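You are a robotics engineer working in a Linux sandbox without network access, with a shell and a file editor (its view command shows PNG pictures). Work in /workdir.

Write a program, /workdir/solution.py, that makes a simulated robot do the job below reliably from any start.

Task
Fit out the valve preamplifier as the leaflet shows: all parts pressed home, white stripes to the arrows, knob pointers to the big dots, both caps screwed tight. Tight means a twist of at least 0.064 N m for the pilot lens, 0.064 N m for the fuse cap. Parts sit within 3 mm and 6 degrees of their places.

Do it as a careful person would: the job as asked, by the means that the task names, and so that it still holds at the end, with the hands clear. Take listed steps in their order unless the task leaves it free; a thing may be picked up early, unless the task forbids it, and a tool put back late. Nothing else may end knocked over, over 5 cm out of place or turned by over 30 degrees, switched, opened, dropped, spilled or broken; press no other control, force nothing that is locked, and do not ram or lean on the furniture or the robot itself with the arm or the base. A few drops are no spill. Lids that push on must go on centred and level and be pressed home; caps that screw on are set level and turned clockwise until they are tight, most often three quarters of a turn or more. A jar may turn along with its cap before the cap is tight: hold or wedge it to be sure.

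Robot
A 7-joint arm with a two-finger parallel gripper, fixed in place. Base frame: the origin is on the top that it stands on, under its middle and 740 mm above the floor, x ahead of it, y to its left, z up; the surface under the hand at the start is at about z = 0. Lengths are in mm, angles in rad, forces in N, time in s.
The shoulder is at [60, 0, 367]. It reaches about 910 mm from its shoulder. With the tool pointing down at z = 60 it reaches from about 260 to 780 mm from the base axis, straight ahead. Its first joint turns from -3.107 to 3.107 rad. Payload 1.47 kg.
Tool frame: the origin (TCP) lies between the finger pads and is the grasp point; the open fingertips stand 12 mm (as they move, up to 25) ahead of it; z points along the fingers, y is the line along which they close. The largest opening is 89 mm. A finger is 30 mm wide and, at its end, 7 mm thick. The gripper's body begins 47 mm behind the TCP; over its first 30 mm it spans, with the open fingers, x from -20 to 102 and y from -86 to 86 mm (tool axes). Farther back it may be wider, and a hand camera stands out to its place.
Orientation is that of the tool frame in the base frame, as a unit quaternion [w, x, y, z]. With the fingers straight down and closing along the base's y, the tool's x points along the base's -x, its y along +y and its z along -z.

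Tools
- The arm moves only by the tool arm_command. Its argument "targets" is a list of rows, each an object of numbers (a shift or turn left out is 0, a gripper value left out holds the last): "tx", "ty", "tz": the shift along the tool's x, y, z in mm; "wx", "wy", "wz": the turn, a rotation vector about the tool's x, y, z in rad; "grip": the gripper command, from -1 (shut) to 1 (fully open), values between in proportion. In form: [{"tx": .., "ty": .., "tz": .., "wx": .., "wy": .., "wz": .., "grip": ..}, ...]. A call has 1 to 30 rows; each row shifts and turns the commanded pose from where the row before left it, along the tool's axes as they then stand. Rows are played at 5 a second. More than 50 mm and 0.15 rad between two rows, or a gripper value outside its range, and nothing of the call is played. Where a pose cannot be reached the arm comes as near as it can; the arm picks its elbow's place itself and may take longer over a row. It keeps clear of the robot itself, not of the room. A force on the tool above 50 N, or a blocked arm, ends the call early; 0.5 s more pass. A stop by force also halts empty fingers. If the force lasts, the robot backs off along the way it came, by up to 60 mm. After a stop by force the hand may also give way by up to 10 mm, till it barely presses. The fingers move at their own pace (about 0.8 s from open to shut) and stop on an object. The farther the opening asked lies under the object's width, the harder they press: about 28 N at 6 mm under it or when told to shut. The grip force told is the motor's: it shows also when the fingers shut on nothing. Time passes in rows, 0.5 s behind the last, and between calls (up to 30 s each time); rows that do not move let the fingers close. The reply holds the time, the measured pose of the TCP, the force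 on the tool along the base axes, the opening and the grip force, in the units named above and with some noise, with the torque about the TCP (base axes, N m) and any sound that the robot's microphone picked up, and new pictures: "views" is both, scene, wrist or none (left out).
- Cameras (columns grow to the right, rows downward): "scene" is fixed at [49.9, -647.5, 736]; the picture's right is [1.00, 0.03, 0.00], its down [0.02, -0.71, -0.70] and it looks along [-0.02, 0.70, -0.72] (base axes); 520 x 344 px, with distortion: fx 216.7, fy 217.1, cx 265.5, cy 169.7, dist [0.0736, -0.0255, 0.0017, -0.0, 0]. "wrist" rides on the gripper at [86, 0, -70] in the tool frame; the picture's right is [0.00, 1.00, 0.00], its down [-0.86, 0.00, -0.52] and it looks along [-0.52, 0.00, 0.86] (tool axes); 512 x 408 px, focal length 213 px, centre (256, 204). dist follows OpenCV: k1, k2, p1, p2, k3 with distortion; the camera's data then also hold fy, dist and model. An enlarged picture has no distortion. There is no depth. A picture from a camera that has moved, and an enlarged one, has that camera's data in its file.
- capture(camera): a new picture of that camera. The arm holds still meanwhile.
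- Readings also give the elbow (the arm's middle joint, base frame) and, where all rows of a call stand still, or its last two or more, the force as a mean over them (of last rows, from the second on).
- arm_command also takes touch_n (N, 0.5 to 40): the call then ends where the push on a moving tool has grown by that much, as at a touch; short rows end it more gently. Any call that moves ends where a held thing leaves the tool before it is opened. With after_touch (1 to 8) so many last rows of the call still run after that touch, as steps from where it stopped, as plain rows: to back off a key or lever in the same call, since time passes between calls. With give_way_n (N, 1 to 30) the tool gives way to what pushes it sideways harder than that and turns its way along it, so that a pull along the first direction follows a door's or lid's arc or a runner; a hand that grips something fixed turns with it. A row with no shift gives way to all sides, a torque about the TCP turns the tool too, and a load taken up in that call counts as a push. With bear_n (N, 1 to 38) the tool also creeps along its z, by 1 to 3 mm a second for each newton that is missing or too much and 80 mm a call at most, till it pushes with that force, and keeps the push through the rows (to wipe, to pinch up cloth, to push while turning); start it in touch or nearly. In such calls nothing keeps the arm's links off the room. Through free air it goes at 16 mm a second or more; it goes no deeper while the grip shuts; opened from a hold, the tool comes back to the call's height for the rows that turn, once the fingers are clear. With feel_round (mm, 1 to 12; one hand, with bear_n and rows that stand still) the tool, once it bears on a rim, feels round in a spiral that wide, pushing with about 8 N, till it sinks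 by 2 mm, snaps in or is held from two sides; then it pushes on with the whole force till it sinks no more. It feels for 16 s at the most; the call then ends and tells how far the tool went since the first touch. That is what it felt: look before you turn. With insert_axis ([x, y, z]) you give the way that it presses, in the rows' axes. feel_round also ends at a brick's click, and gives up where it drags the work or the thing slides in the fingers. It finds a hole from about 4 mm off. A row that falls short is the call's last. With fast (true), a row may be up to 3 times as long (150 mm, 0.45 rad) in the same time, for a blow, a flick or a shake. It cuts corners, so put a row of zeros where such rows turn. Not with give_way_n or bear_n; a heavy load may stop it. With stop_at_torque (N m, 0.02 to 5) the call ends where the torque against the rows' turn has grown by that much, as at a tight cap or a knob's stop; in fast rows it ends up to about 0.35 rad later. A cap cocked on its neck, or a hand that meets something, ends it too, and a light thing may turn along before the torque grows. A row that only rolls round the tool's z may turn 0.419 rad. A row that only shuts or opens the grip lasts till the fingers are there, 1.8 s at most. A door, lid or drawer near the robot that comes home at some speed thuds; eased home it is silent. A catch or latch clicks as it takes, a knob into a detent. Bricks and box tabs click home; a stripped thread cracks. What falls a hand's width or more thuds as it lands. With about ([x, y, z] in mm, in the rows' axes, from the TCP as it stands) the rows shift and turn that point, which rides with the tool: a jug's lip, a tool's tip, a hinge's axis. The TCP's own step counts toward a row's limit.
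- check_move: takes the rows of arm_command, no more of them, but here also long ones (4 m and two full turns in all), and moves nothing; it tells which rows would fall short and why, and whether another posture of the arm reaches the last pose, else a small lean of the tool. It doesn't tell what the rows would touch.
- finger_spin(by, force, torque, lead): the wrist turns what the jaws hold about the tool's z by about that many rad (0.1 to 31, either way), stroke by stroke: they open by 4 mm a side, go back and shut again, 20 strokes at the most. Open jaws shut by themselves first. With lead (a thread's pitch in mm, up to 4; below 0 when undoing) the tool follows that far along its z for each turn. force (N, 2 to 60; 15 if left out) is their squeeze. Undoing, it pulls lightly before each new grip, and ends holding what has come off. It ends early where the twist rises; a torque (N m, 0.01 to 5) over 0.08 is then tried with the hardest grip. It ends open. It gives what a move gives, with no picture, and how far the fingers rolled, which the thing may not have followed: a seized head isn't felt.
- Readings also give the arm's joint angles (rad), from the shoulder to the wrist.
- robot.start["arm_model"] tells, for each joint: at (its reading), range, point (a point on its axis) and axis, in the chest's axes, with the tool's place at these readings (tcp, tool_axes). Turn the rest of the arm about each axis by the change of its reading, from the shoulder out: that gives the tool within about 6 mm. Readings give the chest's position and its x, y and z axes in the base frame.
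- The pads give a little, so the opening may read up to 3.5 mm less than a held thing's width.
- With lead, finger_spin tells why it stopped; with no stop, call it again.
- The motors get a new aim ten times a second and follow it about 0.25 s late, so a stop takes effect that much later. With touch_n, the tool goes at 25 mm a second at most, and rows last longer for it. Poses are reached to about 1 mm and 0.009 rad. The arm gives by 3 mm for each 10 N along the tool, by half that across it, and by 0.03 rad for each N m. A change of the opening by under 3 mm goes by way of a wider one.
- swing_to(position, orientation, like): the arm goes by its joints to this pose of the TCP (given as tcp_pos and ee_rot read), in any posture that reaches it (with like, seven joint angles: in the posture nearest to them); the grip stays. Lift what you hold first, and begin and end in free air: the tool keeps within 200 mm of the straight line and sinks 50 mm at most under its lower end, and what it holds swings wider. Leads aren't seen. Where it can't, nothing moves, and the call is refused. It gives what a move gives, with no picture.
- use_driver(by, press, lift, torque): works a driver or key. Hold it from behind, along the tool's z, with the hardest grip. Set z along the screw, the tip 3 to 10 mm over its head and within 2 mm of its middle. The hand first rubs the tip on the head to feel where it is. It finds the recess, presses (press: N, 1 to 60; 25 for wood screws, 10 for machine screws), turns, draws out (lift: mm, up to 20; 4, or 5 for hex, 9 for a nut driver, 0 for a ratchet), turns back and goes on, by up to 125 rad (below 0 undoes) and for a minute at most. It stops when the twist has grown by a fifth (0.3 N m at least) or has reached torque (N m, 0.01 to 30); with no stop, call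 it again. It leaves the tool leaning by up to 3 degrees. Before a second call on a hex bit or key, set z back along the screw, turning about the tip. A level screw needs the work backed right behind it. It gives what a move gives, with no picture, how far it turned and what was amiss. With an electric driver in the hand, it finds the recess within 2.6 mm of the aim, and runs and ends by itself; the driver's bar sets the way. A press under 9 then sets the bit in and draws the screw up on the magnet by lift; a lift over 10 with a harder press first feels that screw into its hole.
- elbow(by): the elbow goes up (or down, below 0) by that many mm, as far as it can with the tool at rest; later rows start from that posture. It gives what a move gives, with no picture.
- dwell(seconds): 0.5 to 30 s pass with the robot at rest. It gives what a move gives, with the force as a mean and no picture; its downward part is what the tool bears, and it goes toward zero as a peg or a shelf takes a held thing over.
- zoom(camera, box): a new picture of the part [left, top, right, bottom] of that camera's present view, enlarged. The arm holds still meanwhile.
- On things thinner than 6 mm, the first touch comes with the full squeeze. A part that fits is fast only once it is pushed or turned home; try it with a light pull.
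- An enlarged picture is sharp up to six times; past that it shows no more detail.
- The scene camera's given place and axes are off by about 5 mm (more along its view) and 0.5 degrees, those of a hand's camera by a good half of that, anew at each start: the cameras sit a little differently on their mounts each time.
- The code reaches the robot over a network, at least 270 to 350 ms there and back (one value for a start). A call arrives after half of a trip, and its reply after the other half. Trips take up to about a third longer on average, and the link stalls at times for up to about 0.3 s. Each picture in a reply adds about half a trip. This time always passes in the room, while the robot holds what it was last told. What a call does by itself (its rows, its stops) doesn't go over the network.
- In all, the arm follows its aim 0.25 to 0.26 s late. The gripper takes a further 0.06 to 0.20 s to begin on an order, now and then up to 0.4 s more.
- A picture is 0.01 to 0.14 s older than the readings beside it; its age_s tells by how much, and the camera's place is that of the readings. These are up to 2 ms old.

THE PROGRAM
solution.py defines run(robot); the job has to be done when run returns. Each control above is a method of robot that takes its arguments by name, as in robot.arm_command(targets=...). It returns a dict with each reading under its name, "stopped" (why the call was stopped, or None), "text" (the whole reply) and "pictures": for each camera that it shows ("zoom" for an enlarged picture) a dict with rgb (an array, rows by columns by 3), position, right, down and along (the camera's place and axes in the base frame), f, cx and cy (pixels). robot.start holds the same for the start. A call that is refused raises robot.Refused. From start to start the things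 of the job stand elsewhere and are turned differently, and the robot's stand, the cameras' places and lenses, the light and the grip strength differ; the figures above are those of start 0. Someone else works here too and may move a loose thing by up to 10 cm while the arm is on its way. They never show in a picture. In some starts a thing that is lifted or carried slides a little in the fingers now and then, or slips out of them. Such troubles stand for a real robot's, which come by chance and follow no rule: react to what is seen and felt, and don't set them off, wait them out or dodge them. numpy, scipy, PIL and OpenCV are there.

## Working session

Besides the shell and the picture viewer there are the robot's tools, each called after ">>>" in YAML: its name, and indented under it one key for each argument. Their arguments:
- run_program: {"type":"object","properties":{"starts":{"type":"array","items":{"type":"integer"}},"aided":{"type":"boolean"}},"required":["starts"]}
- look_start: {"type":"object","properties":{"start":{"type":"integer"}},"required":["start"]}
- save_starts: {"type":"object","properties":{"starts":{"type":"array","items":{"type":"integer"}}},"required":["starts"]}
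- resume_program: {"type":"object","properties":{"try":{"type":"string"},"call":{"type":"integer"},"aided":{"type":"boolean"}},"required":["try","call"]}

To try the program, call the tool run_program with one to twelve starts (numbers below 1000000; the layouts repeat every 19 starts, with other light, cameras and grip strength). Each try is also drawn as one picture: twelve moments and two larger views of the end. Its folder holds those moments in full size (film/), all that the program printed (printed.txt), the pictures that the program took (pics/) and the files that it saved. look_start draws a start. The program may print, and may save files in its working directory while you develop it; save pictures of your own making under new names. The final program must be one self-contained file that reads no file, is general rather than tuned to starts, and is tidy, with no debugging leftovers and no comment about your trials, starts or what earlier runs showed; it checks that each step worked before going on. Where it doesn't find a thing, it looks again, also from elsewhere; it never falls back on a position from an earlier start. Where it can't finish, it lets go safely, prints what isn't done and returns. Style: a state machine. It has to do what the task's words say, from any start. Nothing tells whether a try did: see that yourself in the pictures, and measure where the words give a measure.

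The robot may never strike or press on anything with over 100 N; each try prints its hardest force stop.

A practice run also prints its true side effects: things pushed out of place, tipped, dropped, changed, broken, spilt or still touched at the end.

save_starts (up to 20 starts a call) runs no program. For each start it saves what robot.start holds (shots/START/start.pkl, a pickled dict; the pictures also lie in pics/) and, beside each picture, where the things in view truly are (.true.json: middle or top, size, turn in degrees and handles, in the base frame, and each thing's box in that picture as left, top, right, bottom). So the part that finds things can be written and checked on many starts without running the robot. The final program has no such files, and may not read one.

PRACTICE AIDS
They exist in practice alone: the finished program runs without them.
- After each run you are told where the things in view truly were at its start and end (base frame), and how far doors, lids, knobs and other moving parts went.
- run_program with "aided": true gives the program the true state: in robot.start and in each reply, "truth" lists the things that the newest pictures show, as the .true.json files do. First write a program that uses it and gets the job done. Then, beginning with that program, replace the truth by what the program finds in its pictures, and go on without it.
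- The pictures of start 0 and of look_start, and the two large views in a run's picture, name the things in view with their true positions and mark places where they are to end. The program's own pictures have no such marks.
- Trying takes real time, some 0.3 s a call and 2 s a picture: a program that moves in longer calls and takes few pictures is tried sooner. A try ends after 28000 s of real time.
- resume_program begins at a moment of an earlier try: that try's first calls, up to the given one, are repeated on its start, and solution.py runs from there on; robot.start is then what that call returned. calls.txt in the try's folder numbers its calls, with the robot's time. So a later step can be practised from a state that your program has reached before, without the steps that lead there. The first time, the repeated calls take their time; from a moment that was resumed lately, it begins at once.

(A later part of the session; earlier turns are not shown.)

```bash
cd /workdir; cat src/45_workplace.py src/55_pushes.py src/15_solids.py
```

```text
# ----------------------------------------------------------------- workplace

@dataclass(eq=False)
class Seat:
    """A place for a part. Its foot first meets something at the height rim, and ends at the height home.

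    The fingers let go of it one of so many mm short of that; if they cannot follow it home, they press it from above.
    """
    name: str
    kind: str
    place: tuple
    rim: float
    home: float
    facing: float = None
    screwed: bool = False
    shorts: tuple = (0.0,)

    @property
    def snaps(self):
        return not self.screwed and not self.shorts[0]

    def part(self, chassis):
        """Its part as it is to sit, on a chassis with this pose."""
        return Part(self.kind, chassis @ upright((*self.place, self.home), self.facing or 0.0))

    def lack_of_room(self, chassis):
        """By how many mm it is too near the robot: for its part, for the fingers round that, or for an upright hand."""
        foot, shape = chassis.out((*self.place, self.home)), SHAPES[self.kind]
        need = shape.radius + (27 if self.home + shape.height < 110 else 5)
        return max(need - BASE_PLATE.distance(foot), (NEAREST_FLIPPED - stretch(foot)) * self.screwed, 0.0)


TO_ARROW, TO_BIG_DOT = -np.pi / 2, np.pi / 2


def socket(name, kind, index):
    return Seat(name, kind, SOCKETS[index], SOCKET_TOP, 56.0, TO_ARROW)


STEPS = [
    [socket("left power valve", "power valve", 0), socket("right power valve", "power valve", 1), socket("rectifier", "rectifier", 2)],
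    [socket(f"{side} pre valve", "pre valve", 4 + k) for k, side in enumerate(("left", "middle", "right"))],
    [Seat(f"{side} shield", "shield", SOCKETS[4 + k], 133.0, 54.3) for k, side in enumerate(("left", "middle", "right"))],
    [socket("input transformer", "input transformer", 3), socket("output transformer", "output transformer", 7)],
    [Seat(f"{name} knob", f"{colour} knob", place, 70.0, 56.2, TO_BIG_DOT)
     for name, colour, place in zip(("gain", "bass", "treble", "level"), ("black", "red", "red", "black"), SHAFTS)],
    [Seat("bulb", "bulb", LAMP, 69.0, 54.5, shorts=(0.0, 10.0)), Seat("fuse", "fuse", FUSE_HOLDER, 75.0, 54.0, shorts=(8.0,))],
    [Seat("pilot lens", "lens", LAMP, 82.0, 62.3, screwed=True), Seat("fuse cap", "fuse cap", FUSE_HOLDER, 86.0, 69.9, screwed=True)],
]
SEATS = [seat for step in STEPS for seat in step]
RACK_DEPTH = RACK_TOP - 13.5


class Workplace:
    """What is known of the bench and of the things on it."""

    def __init__(self):
        self.chassis = self.rack = self.stand = self.leaflet = self.chart = self.bare = self.bench = None
        self.guesses, self.fitted, self.in_hand, self.chassis_home = [], [], None, None

    def open_seats(self):
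        return [seat for seat in SEATS if seat not in self.fitted]

    def fitted_part(self, seat):
        return seat.part(self.chassis.pose)

    def fitted_solids(self, chassis):
        return [seat.part(chassis).solid for seat in self.fitted]

    def lack_of_room(self, chassis):
        return max(seat.lack_of_room(chassis) for seat in self.open_seats())

    def missing(self, kind):
        return sum(seat.kind == kind and seat not in self.fitted for seat in SEATS) - (kind == self.in_hand)

    def loose(self):
        """The likeliest guesses that agree with one another and with the number of parts."""
        chosen = []
        for part in sorted(self.guesses, key=lambda part: (part.sure, part.merit), reverse=True):
            if sum(other.kind == part.kind for other in chosen) < self.missing(part.kind) and \
                    not any(map(part.clashes, chosen)):
                chosen.append(part)
        return chosen

    def forget(self, part):
        """Drops a guess and its rivals."""
        self.guesses = [other for other in self.guesses if not other.clashes(part)]

    def note(self, part):
        """Puts a part that was seen from close by, or put down, in the place of its rivals."""
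        self.forget(part)
        self.guesses.append(part)

    def unfitted(self, guesses):
        return [guess for guess in guesses if not any(guess.clashes(self.fitted_part(seat)) for seat in self.fitted)]

    def furniture(self):
        fixtures = [solid for fixture in (self.chassis, self.rack, self.stand) if fixture for solid in fixture.solids]
        return ROBOT_SOLIDS + fixtures + (leaflet_solids(self.leaflet) if self.leaflet else [])

    def on_bench(self, points, margin):
        return self.chart.at(ndimage.distance_transform_edt(self.bench) * self.chart.cell, points) > margin

    def solids(self, without=()):
        if not self.chassis:
            return ROBOT_SOLIDS
        return self.furniture() + self.fitted_solids(self.chassis.pose) + [part.solid for part in self.loose() if part not in without]

    def screens(self, part):
        """What may stand between the camera and a part."""
        return [solid for solid in self.solids([part]) if solid.distance(part.middle) > 0.0]

    def take_stock(self, pictures):
        """Finds the furniture round the chassis, and the bare bench."""
        chart, screens = Chart(self.chassis.pose.p, 720, 4.0), self.chassis.solids[:2]
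        self.chart, self.bare = chart, chart.mean(pictures, lambda picture: 1 - strangeness(picture.tints()), 0)
        self.bench = ndimage.binary_closing(ndimage.binary_opening(self.bare > 0.6, iterations=2), np.ones((3, 3)), 30)
        from_chassis = screens[0].distance(chart.points)
        self.rack = find_block(RACK_MARKS, pictures, chart, from_chassis > 50, screens)
        from_rack = self.rack.solids[0].distance(chart.points) if self.rack else np.inf
        self.stand = find_block(STAND_MARKS, pictures, chart, (from_chassis > 10) & (from_rack > 10), screens)
        self.leaflet = find_leaflet(pictures, chart, self.bare, (from_chassis > 40) & (from_rack > 20))

    def block_for(self, kind):
        return self.rack if SHAPES[kind].has_pins else self.stand if kind == "fuse" else None

    def holes(self, kind):
        """Where the foot of such a part is when it stands in one of the blocks."""
        block = self.block_for(kind)
        places = [(*place, RACK_DEPTH) for place in RACK_HOLES] if block is self.rack else STAND_HOLES
        return block.pose.out(places) if block else np.zeros((0, 3))

    def search(self, pictures, kinds, middle, radius, fallen=False, count=5):
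        """Guesses for these kinds of part within a circle. One that has fallen may rest anywhere, any way up."""
        chart, screens = Chart(middle, radius + 60, 3.0), [solid for solid in self.furniture() if solid.bound > 50]
        pictures = [picture.reduced(middle, 1.3) if radius < 100 else picture for picture in pictures]
        clues = {picture: Clues(picture, screens) for picture in pictures}
        filled = lru_cache(None)(lambda z: chart.mean(pictures, lambda picture: clues[picture].foreign(), z))
        ground = Relief(self.furniture(), middle, radius + 60, 3.0, (0,))
        places = chart.points[norm((chart.points - middle)[..., :2]) < radius]
        places = places[(ground.height(places) < (115 if fallen else 21)) & (stretch(places) < 900)]
        places = places[(self.chart.at(self.bench, places) > 0.5) | (ground.height(places) > 0)]
        found, lots = [], np.array_split(places, len(places) // 6000 + 1)
        for kind in kinds:
            holes = self.holes(kind)
            holes = holes[norm((holes - middle)[:, :2]) < radius]
            found += best_guesses(kind, SHAPES[kind], [(holes, np.tile(Z, (len(holes), 1)))], clues.values(), count)
            for axes in [[Z]] * (kind != "fuse") + [[-Z]] * (fallen and not SHAPES[kind].sink) + [level(SIDES)] * (fallen or SHAPES[kind].has_pins):
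                shape = shape_of(kind, axes[0])
                rests = (resting(shape, lot, np.array(axes), ground, lambda points, z: chart.at(filled(z), points)) for lot in lots)
                found += best_guesses(kind, shape, rests, clues.values(), count)
        return self.unfitted(found)


def resting(shape, places, ways, ground, filled):
    """Feet and axes of a part that rests at these places, its axis these ways, where the pictures show something."""
    axes, middles = np.repeat(ways, len(places), 0), np.tile(places, (len(ways), 1))
    floors = np.max([ground.height(middles + end * shape.height * axes) for end in (-0.25, 0, 0.25)], 0)
    rise = shape.radius if abs(ways[0, 2]) < 0.5 else shape.height / 2
    feet, raised = middles + np.outer(floors + rise, Z) - axes * shape.height / 2, floors > RACK_TOP
    for start, end, paint in shape.paints:
        if paint not in MIRRORS:
            along = (start[1] + end[1]) / 2
            kept = raised | (filled(feet + axes * along, 10 * round((rise + ways[0, 2] * (along - shape.height / 2)) / 10)) > 0.4)
            feet, axes, raised = feet[kept], axes[kept], raised[kept]
    return feet, axes


# ------------------------------------------------------------ choosing a push

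PUSH_LEANS = np.array([0 * Z] + [slant * level(side) for slant in (0.3, 0.6, 0.8) for side in np.arange(8) * np.pi / 4])
CHASSIS_LEEWAY, CHASSIS_GYRATION = (42.0, 22 * DEG), 130.0


@dataclass
class Push:
    """A push with the shut fingers: the tool's pose before they touch, its shift from there, and where the thing is to end."""
    start: Pose
    shift: np.ndarray
    outcome: Pose
    cost: float


def push_at(body, others, point, way, length, heights, outcome, cost):
    """The best ways to push a body, on the line through this point of it, with the fingertips at one of these heights."""
    hand, side = hand_points(SHUT), bearing(point)
    leans, quarters, heights = map(np.array, zip(*product(PUSH_LEANS, range(4), heights)))
    R = wrist_axes(side, heading_of(way) - side + quarters * np.pi / 2, leans)
    p = point * vec(1, 1, 0) + np.outer(heights, Z) - 150 * way - fingertip(SHUT) * R[..., 2]
    gaps = body.entry(p[:, None] + hand @ R.transpose(0, 2, 1), way)
    by_the_tips = np.isfinite(gaps.min(1)) & (hand[gaps.argmin(1), 2] > 0)
    p = p + np.outer(np.where(by_the_tips, gaps.min(1) - 5, 0), way)
    shift, relief = way * (length + 5), Relief(others, point, 380, 1.0, MARGINS, 1.5)
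    costs = np.where(by_the_tips, cost + 0.02 * heights + 0.3 * norm(leans) + 0.2 * (quarters % 2 == 0), np.inf)
    for stop in (p - 40 * R[..., 2], p, p + shift / 2, p + shift):
        costs += 0.3 * (strain(stop, R) + crampedness(relief.clearance(hand, stop, R)))
    return [Push(Pose(p[k], R[k]), shift, outcome, costs[k]) for k in cheapest(costs, 3)]


def slides_freely(place, skin, start, outcome, others):
    """Whether a thing with these points on it stays on the bench and gets no nearer to anything that it nearly touches."""
    rooms = np.array([[solid.distance(start.blend(outcome, share).out(skin)).min() for solid in others] for share in np.linspace(0, 1, 4)])
    return place.on_bench(outcome.p, 40) and np.all(rooms > np.minimum(rooms[0] - 0.5, 4))


def part_pushes(place, part):
    """Pushes that bring a part to where it can be taken, the best first."""
    others, top, found = place.solids([part]), 2 * part.middle[2], []
    heights = [height for height in (6, 13, 21, 29) if height < (max(0.3 * top, 7) if part.stands else top - 4)]
    ways = level(SIDES[::4] if part.stands else heading_of(part.axis) + np.arange(4) * np.pi / 2)
    for way, length in product(ways, (18, 35, 60)):
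        outcome = part.pose.shifted(way * length)
        if heights and slides_freely(place, part.shape.skin(), part.pose, outcome, others):
            pushes = push_at(part.solid, others, part.middle, way, length, heights, outcome, length / 200)
            then = Planner(place, replace(part, pose=outcome), others).take_cost if pushes else np.inf
            found += [replace(push, cost=push.cost + then) for push in pushes if then < np.inf]
    return sorted(found, key=lambda push: push.cost)


def chassis_pushes(place):
    """Pushes that bring the open seats farther from the robot and leave the chassis near its place, the best first."""
    def fault(pose):
        used = np.divide(place.chassis_home.gap(pose), CHASSIS_LEEWAY)
        return place.lack_of_room(pose) + 8 * np.sum(used ** 2) if used.max() < 1 else np.inf

    pose, body, found = place.chassis.pose, place.chassis.solids[0], []
    others = [solid for solid in place.solids() if norm(solid.pose.p - body.pose.p) > 0]
    beside = [solid for solid in others if solid is not BASE_PLATE and body.distance(solid.pose.p * vec(1, 1, 0) + Z) > 0]
    for mark, length in product(rectangle(165, 100, 0, 25.0), (8, 15, 24, 36)):
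        point, way = pose.out(mark[:3]), pose.R @ np.cross(Z, mark[3:])
        lever = np.cross(point - pose.p, way)[2]
        outcome = pose.nudged(length / (1 + (lever / CHASSIS_GYRATION) ** 2) * np.r_[way, Z * lever / CHASSIS_GYRATION ** 2])
        gain = fault(pose) - fault(outcome)
        if gain > 0.5 and slides_freely(place, rectangle(165, 100, 10)[:, :3], pose, outcome, beside):
            found += push_at(body, others, point, way, length, (25, 42), outcome, 0.1 * length - 0.3 * gain)
    return sorted(found, key=lambda push: push.cost)


def press_pose(place, part):
    """The tool's best pose with the shut fingers on top of a part in its seat."""
    p = np.tile(part.pose.out(Z * (part.shape.height + fingertip(SHUT))), (len(SIDES), 1))
    R, relief = wrist_axes(bearing(p[0]), SIDES, 0 * Z), Relief(place.solids(), p[0], 380, 1.0, MARGINS, 1.5)
    costs = strain_with_flip(p, R) + crampedness(relief.clearance(hand_points(SHUT), p + 2 * Z, R))
    return next((Pose(p[k], R[k]) for k in cheapest(costs, 1)), None)


# -------------------------------------------------------------------- solids

class Box:
    def __init__(self, low, high, pose=Pose()):
        self.half = np.abs(np.subtract(high, low)) / 2
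        self.pose = pose @ Pose(np.add(low, high) / 2)
        self.bound = norm(self.half)

    def distance(self, points):
        over = np.abs(self.pose.into(points)) - self.half
        return norm(np.maximum(over, 0)) + np.minimum(over.max(-1), 0)

    def entry(self, eye, rays):
        """How many times its length each ray from the eye goes before it enters; infinite where it misses."""
        start, ways = local_rays(self.pose, eye, rays)
        return first_inside([((-half - at) / way, (half - at) / way) for half, at, way in zip(self.half, start, ways)])

    def skin(self, spacing):
        """Points all over its faces."""
        lines = [np.linspace(-h, h, int(np.ceil(2 * h / spacing)) + 1) for h in self.half]
        grid = np.stack(np.meshgrid(*lines), -1).reshape(-1, 3)
        return self.pose.out(grid[np.any(np.abs(grid) > self.half - 1e-6, -1)])


class Cylinder:
    def __init__(self, radius, low, high, pose=Pose()):
        self.radius, self.half = radius, (high - low) / 2
        self.pose = pose @ Pose(Z * (low + high) / 2)
        self.bound = np.hypot(radius, self.half)

    def distance(self, points):
        local = self.pose.into(points)
        out, up = np.hypot(local[..., 0], local[..., 1]) - self.radius, np.abs(local[..., 2]) - self.half
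        return np.hypot(np.maximum(out, 0), np.maximum(up, 0)) + np.minimum(np.maximum(out, up), 0)

    def entry(self, eye, rays):
        (x, y, z), (dx, dy, dz) = local_rays(self.pose, eye, rays)
        flat = dx * dx + dy * dy
        nearest = -(x * dx + y * dy) / flat
        half = np.sqrt(np.maximum(nearest ** 2 - (x * x + y * y - (self.radius - 0.3) ** 2) / flat, 0))
        return first_inside([(nearest - half, nearest + half), ((-self.half - z) / dz, (self.half - z) / dz)])

    def skin(self, spacing):
        around = level(np.linspace(0, 2 * np.pi, int(2 * np.pi * self.radius / spacing) + 4, endpoint=False))
        heights = np.linspace(-self.half, self.half, int(2 * self.half / spacing) + 2)
        return self.pose.out((self.radius * around + heights[:, None, None] * Z).reshape(-1, 3))


def local_rays(pose, eye, rays):
    return np.moveaxis(pose.into(eye), -1, 0), np.moveaxis(rays @ pose.R, -1, 0) + 1e-9


def first_inside(spans):
    first = np.max([np.minimum(*span) for span in spans], 0)
    return np.where((first > 0) & (first < np.min([np.maximum(*span) for span in spans], 0)), first, np.inf)


def first_entry(eye, rays, solids):
    return np.min([solid.entry(eye, rays) for solid in solids] + [np.full(rays.shape[:-1], np.inf)], 0)


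def hidden(points, eye, solids):
    return first_entry(eye, points - eye, solids) < 0.996


def fingertip(opening):
    """How far the fingertips stand ahead of the TCP."""
    return np.sqrt(55 ** 2 - (opening / 2 - 9) ** 2) - 29.9


def finger_solids(opening):
    tip, gap = fingertip(opening), opening / 2
    pieces = [(16, 0, 7, 0, 39), (8, 7, 14, 8, 45), (14, 0, 18, 39, 56), (12, 0, 32, 52, 70), (7, 15, 48, 61, 92)]
    return [Box((-wide, side * (gap + inner), tip - back), (wide, side * (gap + outer), tip - front))
            for wide, inner, outer, front, back in pieces for side in (-1, 1)]


PALM = Box((-26, -50, -80), (26, 50, -44))
CAMERA_BODY = Box((-15, -15, -15), (15, 15, 15), Pose((90, 0, -78), LENS_AXES))
HAND_BODY = [PALM, CAMERA_BODY, Box((-36, -53, -150), (36, 53, -80)), Box((-59, -20, -120), (-33, 20, -75)),
             Box((34, -8, -126), (80, 8, -84)), Cylinder(58, -300, -150)]


@lru_cache(None)
def hand_points(*openings):
    """Points all over the hand, with the fingers at each of these openings."""
    fingers = [solid.skin(8 if k < 4 else 15) for opening in openings for k, solid in enumerate(finger_solids(opening))]
    return np.concatenate(fingers + [solid.skin(15 if solid.bound < 70 else 26) for solid in HAND_BODY])


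def arm_room(p, R, solids):
    """How far the wrist, and the forearm that joins it from one side, surely stay from these solids and the bench."""
    wrist, forearm, offset, _ = links(p, R)
    aside = np.cross(R[..., 2], offset)
    spine = np.stack([wrist - back * forearm + out * aside for back, out in ((0, 0), (0, 60), (70, 50), (140, 25), (210, 0))])
    room = spine[..., 2].copy()
    for solid in solids:
        near = norm(spine - solid.pose.p) < solid.bound + 90
        room[near] = np.minimum(room[near], solid.distance(spine[near]))
    return np.where(needs_flip(p, R), np.inf, room.min(0) - 55)


class Relief:
    """How high things stand on a square of the bench, with several margins round them and up to headroom above."""

    def __init__(self, solids, middle, half, cell, margins, headroom=np.inf):
        self.corner, self.cell, self.margins = np.float32([middle[0] - half, middle[1] - half]), cell, margins
        self.count, self.tall = int(2 * half / cell), [solid for solid in solids if solid.pose.p[2] + solid.bound > 75]
        heights = np.zeros((self.count, self.count), np.float32)
        for skin in sorted((solid.skin(999 if isinstance(solid, Box) else 8) for solid in solids), key=lambda skin: skin[:, 2].max()):
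            corners = np.round(16 * ((skin[:, :2] - self.corner) / cell - 0.5)).astype(np.int32)
            cv2.fillConvexPoly(heights, cv2.convexHull(corners), float(skin[:, 2].max()), shift=4)
        discs = [cv2.getStructuringElement(cv2.MORPH_ELLIPSE, (2 * int(margin / cell) + 1,) * 2) for margin in margins]
        self.layers = [(cv2.dilate(heights, disc) + min(margin, headroom)).ravel() for disc, margin in zip(discs, margins)]

    def cells(self, x, y):
        column, row = (np.clip((along - corner) / self.cell, 0, self.count - 1).astype(np.int32) for along, corner in zip((x, y), self.corner))
        return row * self.count + column

    def height(self, points):
        return self.layers[0][self.cells(points[..., 0], points[..., 1])]

    def clearance(self, points, p, R):
        """For each pose, the widest margin that the arm and all these points of the tool keep; 0 where they keep none."""
        found = np.zeros(len(p))
        for some in np.array_split(np.arange(len(p)), len(p) // 200 + 1):
            x, y, z = (np.float32(R[some]) @ np.float32(points.T) + np.float32(p[some, :, None])).transpose(1, 0, 2)
            cells = self.cells(x, y)
            for layer, margin in zip(self.layers, self.margins):
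                found[some[np.all(z > layer[cells], 1)]] = margin
        free = found > 0
        found[free] = np.minimum(found[free], np.r_[0, self.margins][np.searchsorted(self.margins, arm_room(p[free], R[free], self.tall))])
        return found
```

```bash
cd /workdir; cat src/50_grips.py src/30_parts.py
```

```text
# ------------------------------------------------------------ choosing a grip

MARGINS, MARGIN_COSTS = (2, 4, 8, 14), (1.0, 0.35, 0.1, 0.0)
TAKE_GAPS, RELEASE_GAP = (7.0, 3.5), 3.5


@dataclass
class Grips:
    """Ways to hold a part at one width: the tool's places p and axes R in the part's frame, and how poor each hold is."""
    width: float
    p: np.ndarray
    R: np.ndarray
    cost: np.ndarray

    def some(self, which):
        return Grips(self.width, self.p[which], self.R[which], self.cost[which])

    def around(self, pose, sides):
        """The tool's places and axes for each grip from each of these sides of a part."""
        axes = pose.R @ turn(np.outer(sides, Z))
        return pose.p + np.einsum("sij,gj->gsi", axes, self.p), axes @ self.R[:, None]


def contact_length(waist, tool):
    """Over how many mm the pads lie on this waist; their rims count less."""
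    radius, low, high = waist
    x, _, z = tool.into(np.outer(np.arange(low + 0.5, high), Z)).T
    depth = fingertip(2 * radius) - z
    return np.sum(np.clip(np.min([16 - np.abs(x), depth, 39 - depth], 0) / min(radius, 5), 0, 1))


def fingertip_places(shape, waist, axes):
    """Where the middle of the fingertips may be: near the waist or, as a small part lies low, with one corner just off the ground."""
    radius, low, high = waist
    heights = np.linspace(low, high, min(int((high - low) / 2), 6) + 1)
    places = [Z * height + axes[:, 2] * depth for height, depth in product(heights, (-10, -6, -3, 0, 3, 6, 10, 15))]
    ahead = np.sign(axes[0].round(2))
    corner = X * ahead[2] * (radius - 1.8 + shape.sink) - axes[:, 0] * 16 * ahead[0] * ahead[2]
    return places + [corner + Z * height for height in np.arange(low - 8, high + 9, 2) if ahead[2] and shape.height < 40]


@lru_cache(None)
def grips_of(shape, waist):
    radius, skin, found = waist[0], shape.skin(), {}
    for slant in np.arange(-165, 181, 15) * DEG:
        axes = turn(Y * slant) @ STRAIGHT_DOWN
        for place in fingertip_places(shape, waist, axes):
            tool = Pose(place - axes[:, 2] * fingertip(2 * radius), axes)
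            contact, points = contact_length(waist, tool), tool.into(skin)
            wide = points[np.abs(points[:, 1]) > radius + 0.5]
            if contact > min(0.5 * radius, 3) and min(solid.distance(points).min() for solid in HAND_BODY) > 4 and \
                    all(np.all(solid.distance(wide) > 2) for solid in finger_solids(2 * radius)):
                found[(slant, *np.round(tool.p / 2))] = tool.p, tool.R, contact, abs(slant)
    p, R, contacts, slants = map(np.array, zip(*found.values()))
    loose = np.maximum(1 - contacts / min(26, contacts[slants == slants.min()].max()), 0)
    return Grips(2 * radius, p, R, 3 * loose ** 2 + 0.5 * slants + 0.3 * shape.waists.index(waist))


def way_out(R):
    """The steepest way along which the open pads slide off what is between them."""
    return unit(square_to(R[..., 1], Z))


def crampedness(room):
    return np.where(room > 0, np.interp(room, MARGINS, MARGIN_COSTS), np.inf)


def sides_of(pose):
    """Angles round a part, of which one points straight up if it lies."""
    return SIDES + heading_of(pose.R[2])


def cheapest(costs, count):
    """The flat indices of the lowest finite costs."""
    return np.argsort(costs, None)[:min(np.isfinite(costs).sum(), count)]


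@dataclass
class Target:
    """Where a part is to be put: its pose when it is let go, and how much higher its foot first meets something."""
    pose: Pose
    depth: float = 0.0
    cost: float = 0.0
    fixture: Fixture = None
    seat: Seat = None
    short: float = 0.0

    @property
    def snaps(self):
        return self.seat is not None and self.seat.snaps and not self.short

    @property
    def keyed(self):
        return self.seat is not None and self.seat.facing is not None

    @property
    def screwed(self):
        return self.seat is not None and self.seat.screwed


@dataclass
class Plan:
    """The tool's poses for taking and putting a part, the part's pose in the end, its width, and the gap with which the fingers come."""
    take: Pose
    put: Pose
    goal: Pose
    width: float
    gap: float
    target: Target
    cost: float

    @property
    def opening(self):
        return self.width + 2 * self.gap

    @property
    def rest(self):
        """The part's pose after it is let go: from a small tilt it falls upright."""
        return upright(self.goal.p * vec(1, 1, 0)) if 0.7 < self.goal.R[2, 2] < 0.97 else self.goal


def best_first(plans):
    return list(islice(unlike(sorted(plans, key=lambda plan: plan.cost), lambda plan: [plan.take, plan.put]), 8))


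class Planner:
    """Chooses how to hold a part, and where to put it down if it cannot go to its seat in one move."""

    def __init__(self, place, part, solids=None):
        self.place, self.part, self.solids = place, part, solids or place.solids([part])

    def relief(self, pose):
        return Relief(self.solids, pose.p, 380, 1.0, MARGINS, 1.5)

    def costs(self, grips, pose, sides, gap, strain_of=strain):
        """How awkward and how cramped each grip is from each side; infinite where it cannot be taken."""
        (p, R), relief = grips.around(pose, sides), self.relief(pose)
        costs, hand = strain_of(p, R), hand_points(round(grips.width), round(grips.width + 2 * gap))
        for points, out, weight in ((hand[::9], 0, 0.01), (hand, 0, 0.7), (hand, 30, 0.3)):
            left = np.isfinite(costs)
            costs[left] += weight * crampedness(relief.clearance(points, p[left] + out * way_out(R[left]), R[left]))
        return costs

    def put_costs(self, grips, target, sides):
        costs = self.costs(grips, target.pose, sides, RELEASE_GAP, strain_with_flip) + target.cost
        if target.screwed:
            costs += 0.5 * np.abs(wrist_parts(*grips.around(target.pose, sides))[0] - 4)
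            relief, hand, spun = self.relief(target.pose), hand_points(round(grips.width + 9)), wrist_axes(0.0, SIDES, 0 * Z)
            for k, (p, R) in enumerate(zip(grips.p, grips.R)):
                costs[k] += crampedness(R[2, 2] < -0.997 and relief.clearance(hand, np.tile(target.pose.out(p - 4 * Z), (36, 1)), spun).min())
        return costs

    def onward(self, grips, takes, gaps, sides, targets):
        """The best plans that begin with these grips, given what it costs to take each from each side."""
        found = []
        for target in targets:
            put_sides = sides if target.keyed else sides_of(target.pose)
            puts = self.put_costs(grips, target, put_sides)
            ends = np.indices(takes.shape)[1] if target.keyed else np.repeat(puts.argmin(1)[:, None], len(sides), 1)
            costs = takes + np.take_along_axis(puts, ends, 1)
            for k, side in zip(*np.unravel_index(cheapest(costs, 60), costs.shape)):
                take, put = (pose @ upright(0 * Z, angle) @ Pose(grips.p[k], grips.R[k])
                             for pose, angle in ((self.part.pose, sides[side]), (target.pose, put_sides[ends[k, side]])))
                found.append(Plan(take, put, put @ take.inverse() @ self.part.pose, grips.width, gaps[k, side], target, costs[k, side]))
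        return found

    @cached_property
    def takes(self):
        """For each waist, the grips that can be taken best, with their costs and gaps from each side."""
        found, pose = [], self.part.pose.shifted(Z * self.part.sink)
        for waist in self.part.shape.waists:
            grips = grips_of(self.part.shape, waist)
            costs = np.array([self.costs(grips, pose, sides_of(pose), gap) + 0.4 * k for k, gap in enumerate(TAKE_GAPS)])
            gaps, costs = np.take(TAKE_GAPS, costs.argmin(0)), costs.min(0) + grips.cost[:, None]
            best = cheapest(costs.min(1), 150)
            found += [(grips.some(best), costs[best], gaps[best])] * (len(best) > 0)
        return found

    @property
    def take_cost(self):
        return min([costs.min() for _, costs, _ in self.takes], default=np.inf)

    def plans(self, targets):
        """Plans for moving the part to one of these targets, the best first."""
        return best_first(plan for takes in self.takes for plan in self.onward(*takes, sides_of(self.part.pose), targets))

    def plans_as_held(self, tool, width, targets):
        """The same for a part that the tool, at this pose, already holds."""
        grip, nothing = self.part.pose.inverse() @ tool, np.zeros((1, 1))
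        return best_first(self.onward(Grips(width, grip.p[None], grip.R[None], nothing[0]), nothing, nothing, nothing[0], targets))

    def free_spots(self, count):
        """Places on the bare bench with much room round them, in easy reach and not far from the part."""
        points = self.place.chart.points[::3, ::3].reshape(-1, 3)
        points = points[self.place.on_bench(points, 90) & (np.abs(stretch(points) - 480) < 170) & (np.abs(bearing(points)) < 2)]
        room = np.min([solid.distance(points + Z * 10) for solid in self.solids], 0)
        worth = np.minimum(room, 130) - 0.15 * np.abs(stretch(points) - 500) - 0.04 * norm(points - self.part.middle)
        spots = []
        for k in np.argsort(-worth):
            if len(spots) < count and room[k] > 45 and all(norm(points[k] - spot) > 90 for spot in spots):
                spots.append(points[k])
        return spots

    def bench_targets(self, tilt, cost, drop=0.0):
        """Ways to let go of the part over the bench: its axis so far from the upright, its lowest point so high."""
        found, skin = [], self.part.shape.skin()
        for spot in self.free_spots(2):
            for side in bearing(spot) + vec(-120, -75, 75, 120)[:4 if tilt % np.pi else 1] * DEG:
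                axes = axes_from(np.cos(tilt) * Z + np.sin(tilt) * level(side), Z)
                points = skin @ axes.T
                found.append(Target(Pose(spot - np.r_[points.mean(0)[:2], points[:, 2].min() - drop], axes), cost=cost))
        return found

    def standing_targets(self):
        """Free holes of the blocks and free spots on the bench. A squat part rights itself from a small tilt."""
        part = self.part
        holes = [hole for hole in self.place.holes(part.kind) if all(solid.distance(hole + Z * 38) > 22 for solid in self.solids)]
        holes.sort(key=lambda hole: abs(stretch(hole) - 520))
        targets = [Target(upright(hole), 13.5, 1.2, self.place.block_for(part.kind)) for hole in holes[:4]]
        if not part.stands and part.shape.height < 3 * part.shape.radius:
            targets += self.bench_targets(0.6 * np.arctan(2 * part.shape.radius / part.shape.height), 1.8, 2.0)
        return targets + (self.bench_targets(0.0, 2.0 if holes else 1.2) if part.kind != "fuse" else [])

    def lying_targets(self):
        """Ways to lay the part on the bench, each with the cost of going on from there; one on its head may also stay so for now."""
        seat = next(seat for seat in self.place.open_seats() if seat.kind == self.part.kind)
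        targets, seats = self.bench_targets(np.pi / 2, 0.5, self.part.shape.sink), seat_targets(self.place, seat) * (seat.facing is None)
        for target in targets:
            then = Planner(self.place, replace(self.part, pose=target.pose), self.solids)
            target.cost += min([plan.cost for plan in then.plans(then.standing_targets() + seats)] + [5.0])
        if self.part.axis[2] < -0.8:
            targets += self.bench_targets(115 * DEG, 4.0, 2.0) + self.bench_targets(np.pi, 5.5)
        return targets


def seat_targets(place, seat):
    home = place.fitted_part(seat).pose
    return [Target(home.shifted(Z * short), seat.rim - seat.home - short, 1.5 * k, place.chassis, seat, short) for k, short in enumerate(seat.shorts)]


def hemmed_in_later(place):
    """The loose parts that are much harder to take once the chassis has filled up to their step."""
    found = []
    for part in place.loose():
        last = max(k for k, step in enumerate(STEPS) if any(seat.kind == part.kind for seat in step))
        fitted = [place.fitted_part(seat).solid for step in STEPS[:last + 1] for seat in step]
        later = Planner(place, part, place.furniture() + fitted).take_cost
        if later > 3 and later > Planner(place, part, place.furniture()).take_cost + 1.5:
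            found.append(part)
    return found


# --------------------------------------------------------------------- parts

class Shape:
    """A body of revolution round z, with its foot at z = 0.

    outline lists (radius, height) from foot to top, creases the sharp rings, paints the stretches of
    surface (from, to, paint). waists are where the fingers may hold it (radius, from, to); mark is the
    course of its white line (from, to, width); core is what blocks the view where the outline is glass.
    A thin one can be taken lying only if the fingers sink to the ground, by so many mm more than they otherwise may.
    """

    def __init__(self, outline, creases, paints, waists, mark=None, core=None):
        self.outline = np.array(outline, float)
        self.creases, self.paints, self.waists, self.mark = creases, paints, waists, mark
        self.radius, self.height = self.outline.max(0)
        self.has_pins, self.sink = outline[0][1] > 0, 1.8 * (self.radius < 6)
        radii, heights = np.array(core or outline, float).T
        self.core = heights + 1e-4 * np.arange(len(heights)), radii
        self.stencils = {}

    def skin(self):
        """Points all over it."""
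        outline = np.r_[[(0, 0), (9.7, 1), (9.7, 13.5)], self.outline[1:]] if self.has_pins else self.outline
        rings = np.concatenate([np.linspace(a, b, int(norm(b - a) / 4) + 2) for a, b in zip(outline, outline[1:])])
        return (rings[:, :1, None] * level(np.arange(12) * np.pi / 6) + rings[:, 1:, None] * Z).reshape(-1, 3)

    def visible(self, points, eye):
        path = points[:, None] + np.geomspace(0.7, 110, 24)[:, None] * unit(eye - points)[:, None]
        return np.all(norm(path[..., :2]) > np.interp(path[..., 2], *self.core, left=0, right=0) - 0.35, 1)

    def edges(self, eye, spacing=1.6):
        """Points and tangents of the edges that show from this place."""
        off, side = norm(eye[:2]) + 1e-6, heading_of(eye)
        starts, ends = self.outline[:-1], self.outline[1:]
        normals = unit(ends - starts)[:, ::-1] * vec(1, -1)
        found = []

        def facing(normal, radius, height, angles):
            return normal[0] * (off * np.cos(angles) - radius) + normal[1] * (eye[2] - height) > 0

        def ring(radius, height, keep=None):
            angles = np.linspace(-np.pi, np.pi, int(2 * np.pi * radius / spacing) + 4, endpoint=False)
            angles = side + (angles if keep is None else angles[keep(angles)])
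            found.append(np.c_[radius * level(angles) + height * Z, level(angles + np.pi / 2)])

        for (radius, height), end, normal in zip(starts, ends, normals):
            cosine = (radius * normal[0] - normal[1] * (eye[2] - height)) / (normal[0] * off + 1e-9)
            if abs(cosine) < 1:
                count = int(norm(end - (radius, height)) / spacing * off / norm(eye - height * Z)) + 1
                line = (radius, height) + np.outer((np.arange(count) + 0.5) / count, end - (radius, height))
                for way in level(side + np.arccos(cosine) * vec(-1, 1)):
                    tangent = -normal[1] * way + normal[0] * Z
                    found.append(np.c_[np.outer(line[:, 0], way) + np.outer(line[:, 1], Z), np.tile(tangent, (count, 1))])
        for (radius, height), below, above in zip(starts[1:], normals, normals[1:]):
            if (radius, height) not in self.creases:
                ring(radius, height, lambda a: facing(below, radius, height, a) != facing(above, radius, height, a))
        for radius, height in self.creases:
            ring(radius, height)
        found = np.concatenate(found)
        found = found[self.visible(found[:, :3], eye)]
        return found[:, :3], found[:, 3:]

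    def patches(self, eye, count):
        """For each paint, points on it that face this place; none where it does not show."""
        shares, angles = (np.arange(160) * 0.618) % 1, np.linspace(0, 2 * np.pi, 160)
        found = []
        for start, end, _ in self.paints:
            way = np.subtract(end, start)
            radius, height = (start + np.outer(0.15 + 0.7 * shares, way)).T
            points = radius[:, None] * level(angles) + height[:, None] * Z
            normals = unit(way[1] * level(angles) - way[0] * Z)
            points = points[(np.sum(normals * unit(eye - points), 1) > 0.3) & self.visible(points, eye)]
            found.append(points[np.linspace(0, len(points) - 1, count).astype(int)] if len(points) > 12 else None)
        return found

    def halo(self, eye, count):
        """Points that show a little outside its outline."""
        rings = np.concatenate([circle(0, 0, height, radius + 0.1)[:, :3] for radius, height in self.outline])
        frame = Pose(Z * self.height / 2, axes_from(eye - Z * self.height / 2, Z))
        local, distance = frame.into(rings), norm(eye - frame.p)
        flat = local * (distance / (distance - local[:, 2:])) * vec(1, 1, 0)
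        ways = level(np.linspace(0, 2 * np.pi, count, endpoint=False))
        return frame.out(flat[np.argmax(ways @ flat.T, 1)] + 5 * ways)

    def stencil(self, slant, distance, count):
        """Edges, halo and paints in fixed numbers, as seen from this angle to the axis; and which paints show."""
        key = slant, distance, count
        if key not in self.stencils:
            eye = self.height / 2 * Z + distance * vec(np.sin(slant), 0, np.cos(slant))
            points, tangents = self.edges(eye)
            some = np.linspace(0, len(points) - 1, count).astype(int)
            patches = self.patches(eye, count // 6)
            shown = [k for k, patch in enumerate(patches) if patch is not None]
            points = np.concatenate([points[some] + 0.3 * tangents[some], points[some], self.halo(eye, count // 6)]
                                    + [patches[k] for k in shown])
            self.stencils[key] = np.c_[points, np.ones(len(points))].T.astype(np.float32), shown
        return self.stencils[key]


def valve(base, glass, micas, colour):
    foot, top = [(0, 13.5), (base, 13.5), (base, 34)], glass[-1][1]
    straight = [height for radius, height in glass if radius == max(glass)[0]]
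    return Shape(foot + glass, foot[1:] + [(11.3, height) for height in micas],
                 [((base, 13.5), (base, 34), colour), ((11, micas[0]), (11, micas[1]), "smoke"), ((11.3, top - 8), (2, top - 2), "smoke")],
                 [(max(glass)[0], *straight), (base, 13.5, 34)], ((base, 15), (base, 32.5), 4.2), foot + [(11, 34), (11, top - 8), (0, top - 2)])


def transformer(colour):
    return Shape([(0, 13.5), (16, 13.5), (16, 25), (17.4, 25), (17.4, 68.8), (16.2, 70), (0, 70)],
                 [(16, 13.5), (17.4, 25), (17, 69.6)],
                 [((17.4, 25), (17.4, 69), colour), ((16, 70), (0, 70), colour), ((16, 13.5), (16, 25), "black")],
                 [(17.4, 25, 68)], ((17.4, 28), (17.4, 66), 4.2))


def knob(colour, top):
    return Shape([(0, 0), (14.4, 0), (14.4, 1.2), (11, 2.8), (10.6, 19.5), (9.8, 20.3), (0, 20.3)],
                 [(14.4, 1.2), (10.2, 20)],
                 [((14.4, 1.3), (11, 2.9), colour), ((11, 3), (10.6, 19.5), colour), ((9.8, 20.3), (0, 20.3), top)],
                 [(11, 4, 19.5), (14.4, -2, 4)], ((9.2, 20.3), (3.5, 20.3), 2.0))


SHAPES = {
    "power valve": valve(16, [(15, 34), (18.4, 41), (18.4, 93), (13.5, 102), (7, 105.3), (0, 106)], (41.5, 90), "ebony"),
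    "rectifier": valve(15.8, [(14, 34), (14, 83), (12.2, 88), (7, 92), (0, 93)], (41, 77), "red"),
    "pre valve": valve(15.8, [(14, 34), (14, 67), (12.2, 72), (7, 76), (0, 77)], (40.6, 61), "brown"),
    "shield": Shape([(0, 0), (19.7, 0), (19.7, 84.5), (17.7, 86.3), (0, 86.3)], [(19.7, 0), (17.7, 86.3), (7.9, 86.3)],
                    [((19.7, 0), (19.7, 84), "mirror"), ((17.7, 86.3), (7.9, 86.3), "steel"), ((7.9, 86.3), (0, 86.3), "smoke")],
                    [(19.7, 20, 84)]),
    "input transformer": transformer("green"),
    "output transformer": transformer("blue"),
    "black knob": knob("black", "gloss"),
    "red knob": knob("red", "pink"),
    "bulb": Shape([(0, 0), (4.5, 0), (4.5, 13.5), (5.5, 19), (5.5, 23), (3.6, 26.8), (0, 28)], [(4.5, 0), (4.5, 13.5)],
                  [((4.5, 0), (4.5, 13.5), "brass"), ((5.3, 24), (1.5, 28.4), "cream")], [(5.5, 18, 24)]),
    "fuse": Shape([(0, 0), (3, 0), (3, 32), (0, 32)], [(3, 0), (3, 26), (3, 32)],
                  [((3, 12), (3, 32), "glass")], [(3, 14, 32)]),
    "lens": Shape([(0, 0), (12.6, 0), (12.6, 17.5), (12.2, 17.5), (12.2, 24), (10, 28.3), (5.5, 31.2), (0, 32)],
                  [(12.6, 0), (12.4, 17.5)],
                  [((12.6, 0), (12.6, 17), "mirror"), ((12.2, 18), (12.2, 24), "red"), ((11, 27.8), (3, 32.8), "red")], [(12.4, 2, 24)]),
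    "fuse cap": Shape([(0, 0), (11.6, 0), (11.6, 22.8), (10.4, 24), (0, 24)], [(11.6, 0), (10.4, 24)],
                      [((11.6, 0), (11.6, 22), "black"), ((10.4, 24), (0, 24), "gloss")], [(11.5, 2, 23)]),
}
LYING_FUSE = Shape(SHAPES["fuse"].outline, [(3, 0), (3, 6), (3, 26), (3, 32)], [((3, 6), (3, 26), "cream")], [(3, 14, 32)])


def shape_of(kind, axis):
    """A fuse shows its own colour only where it lies; in its block it takes on that of the wood."""
    return LYING_FUSE if kind == "fuse" and abs(axis[2]) < 0.5 else SHAPES[kind]
```

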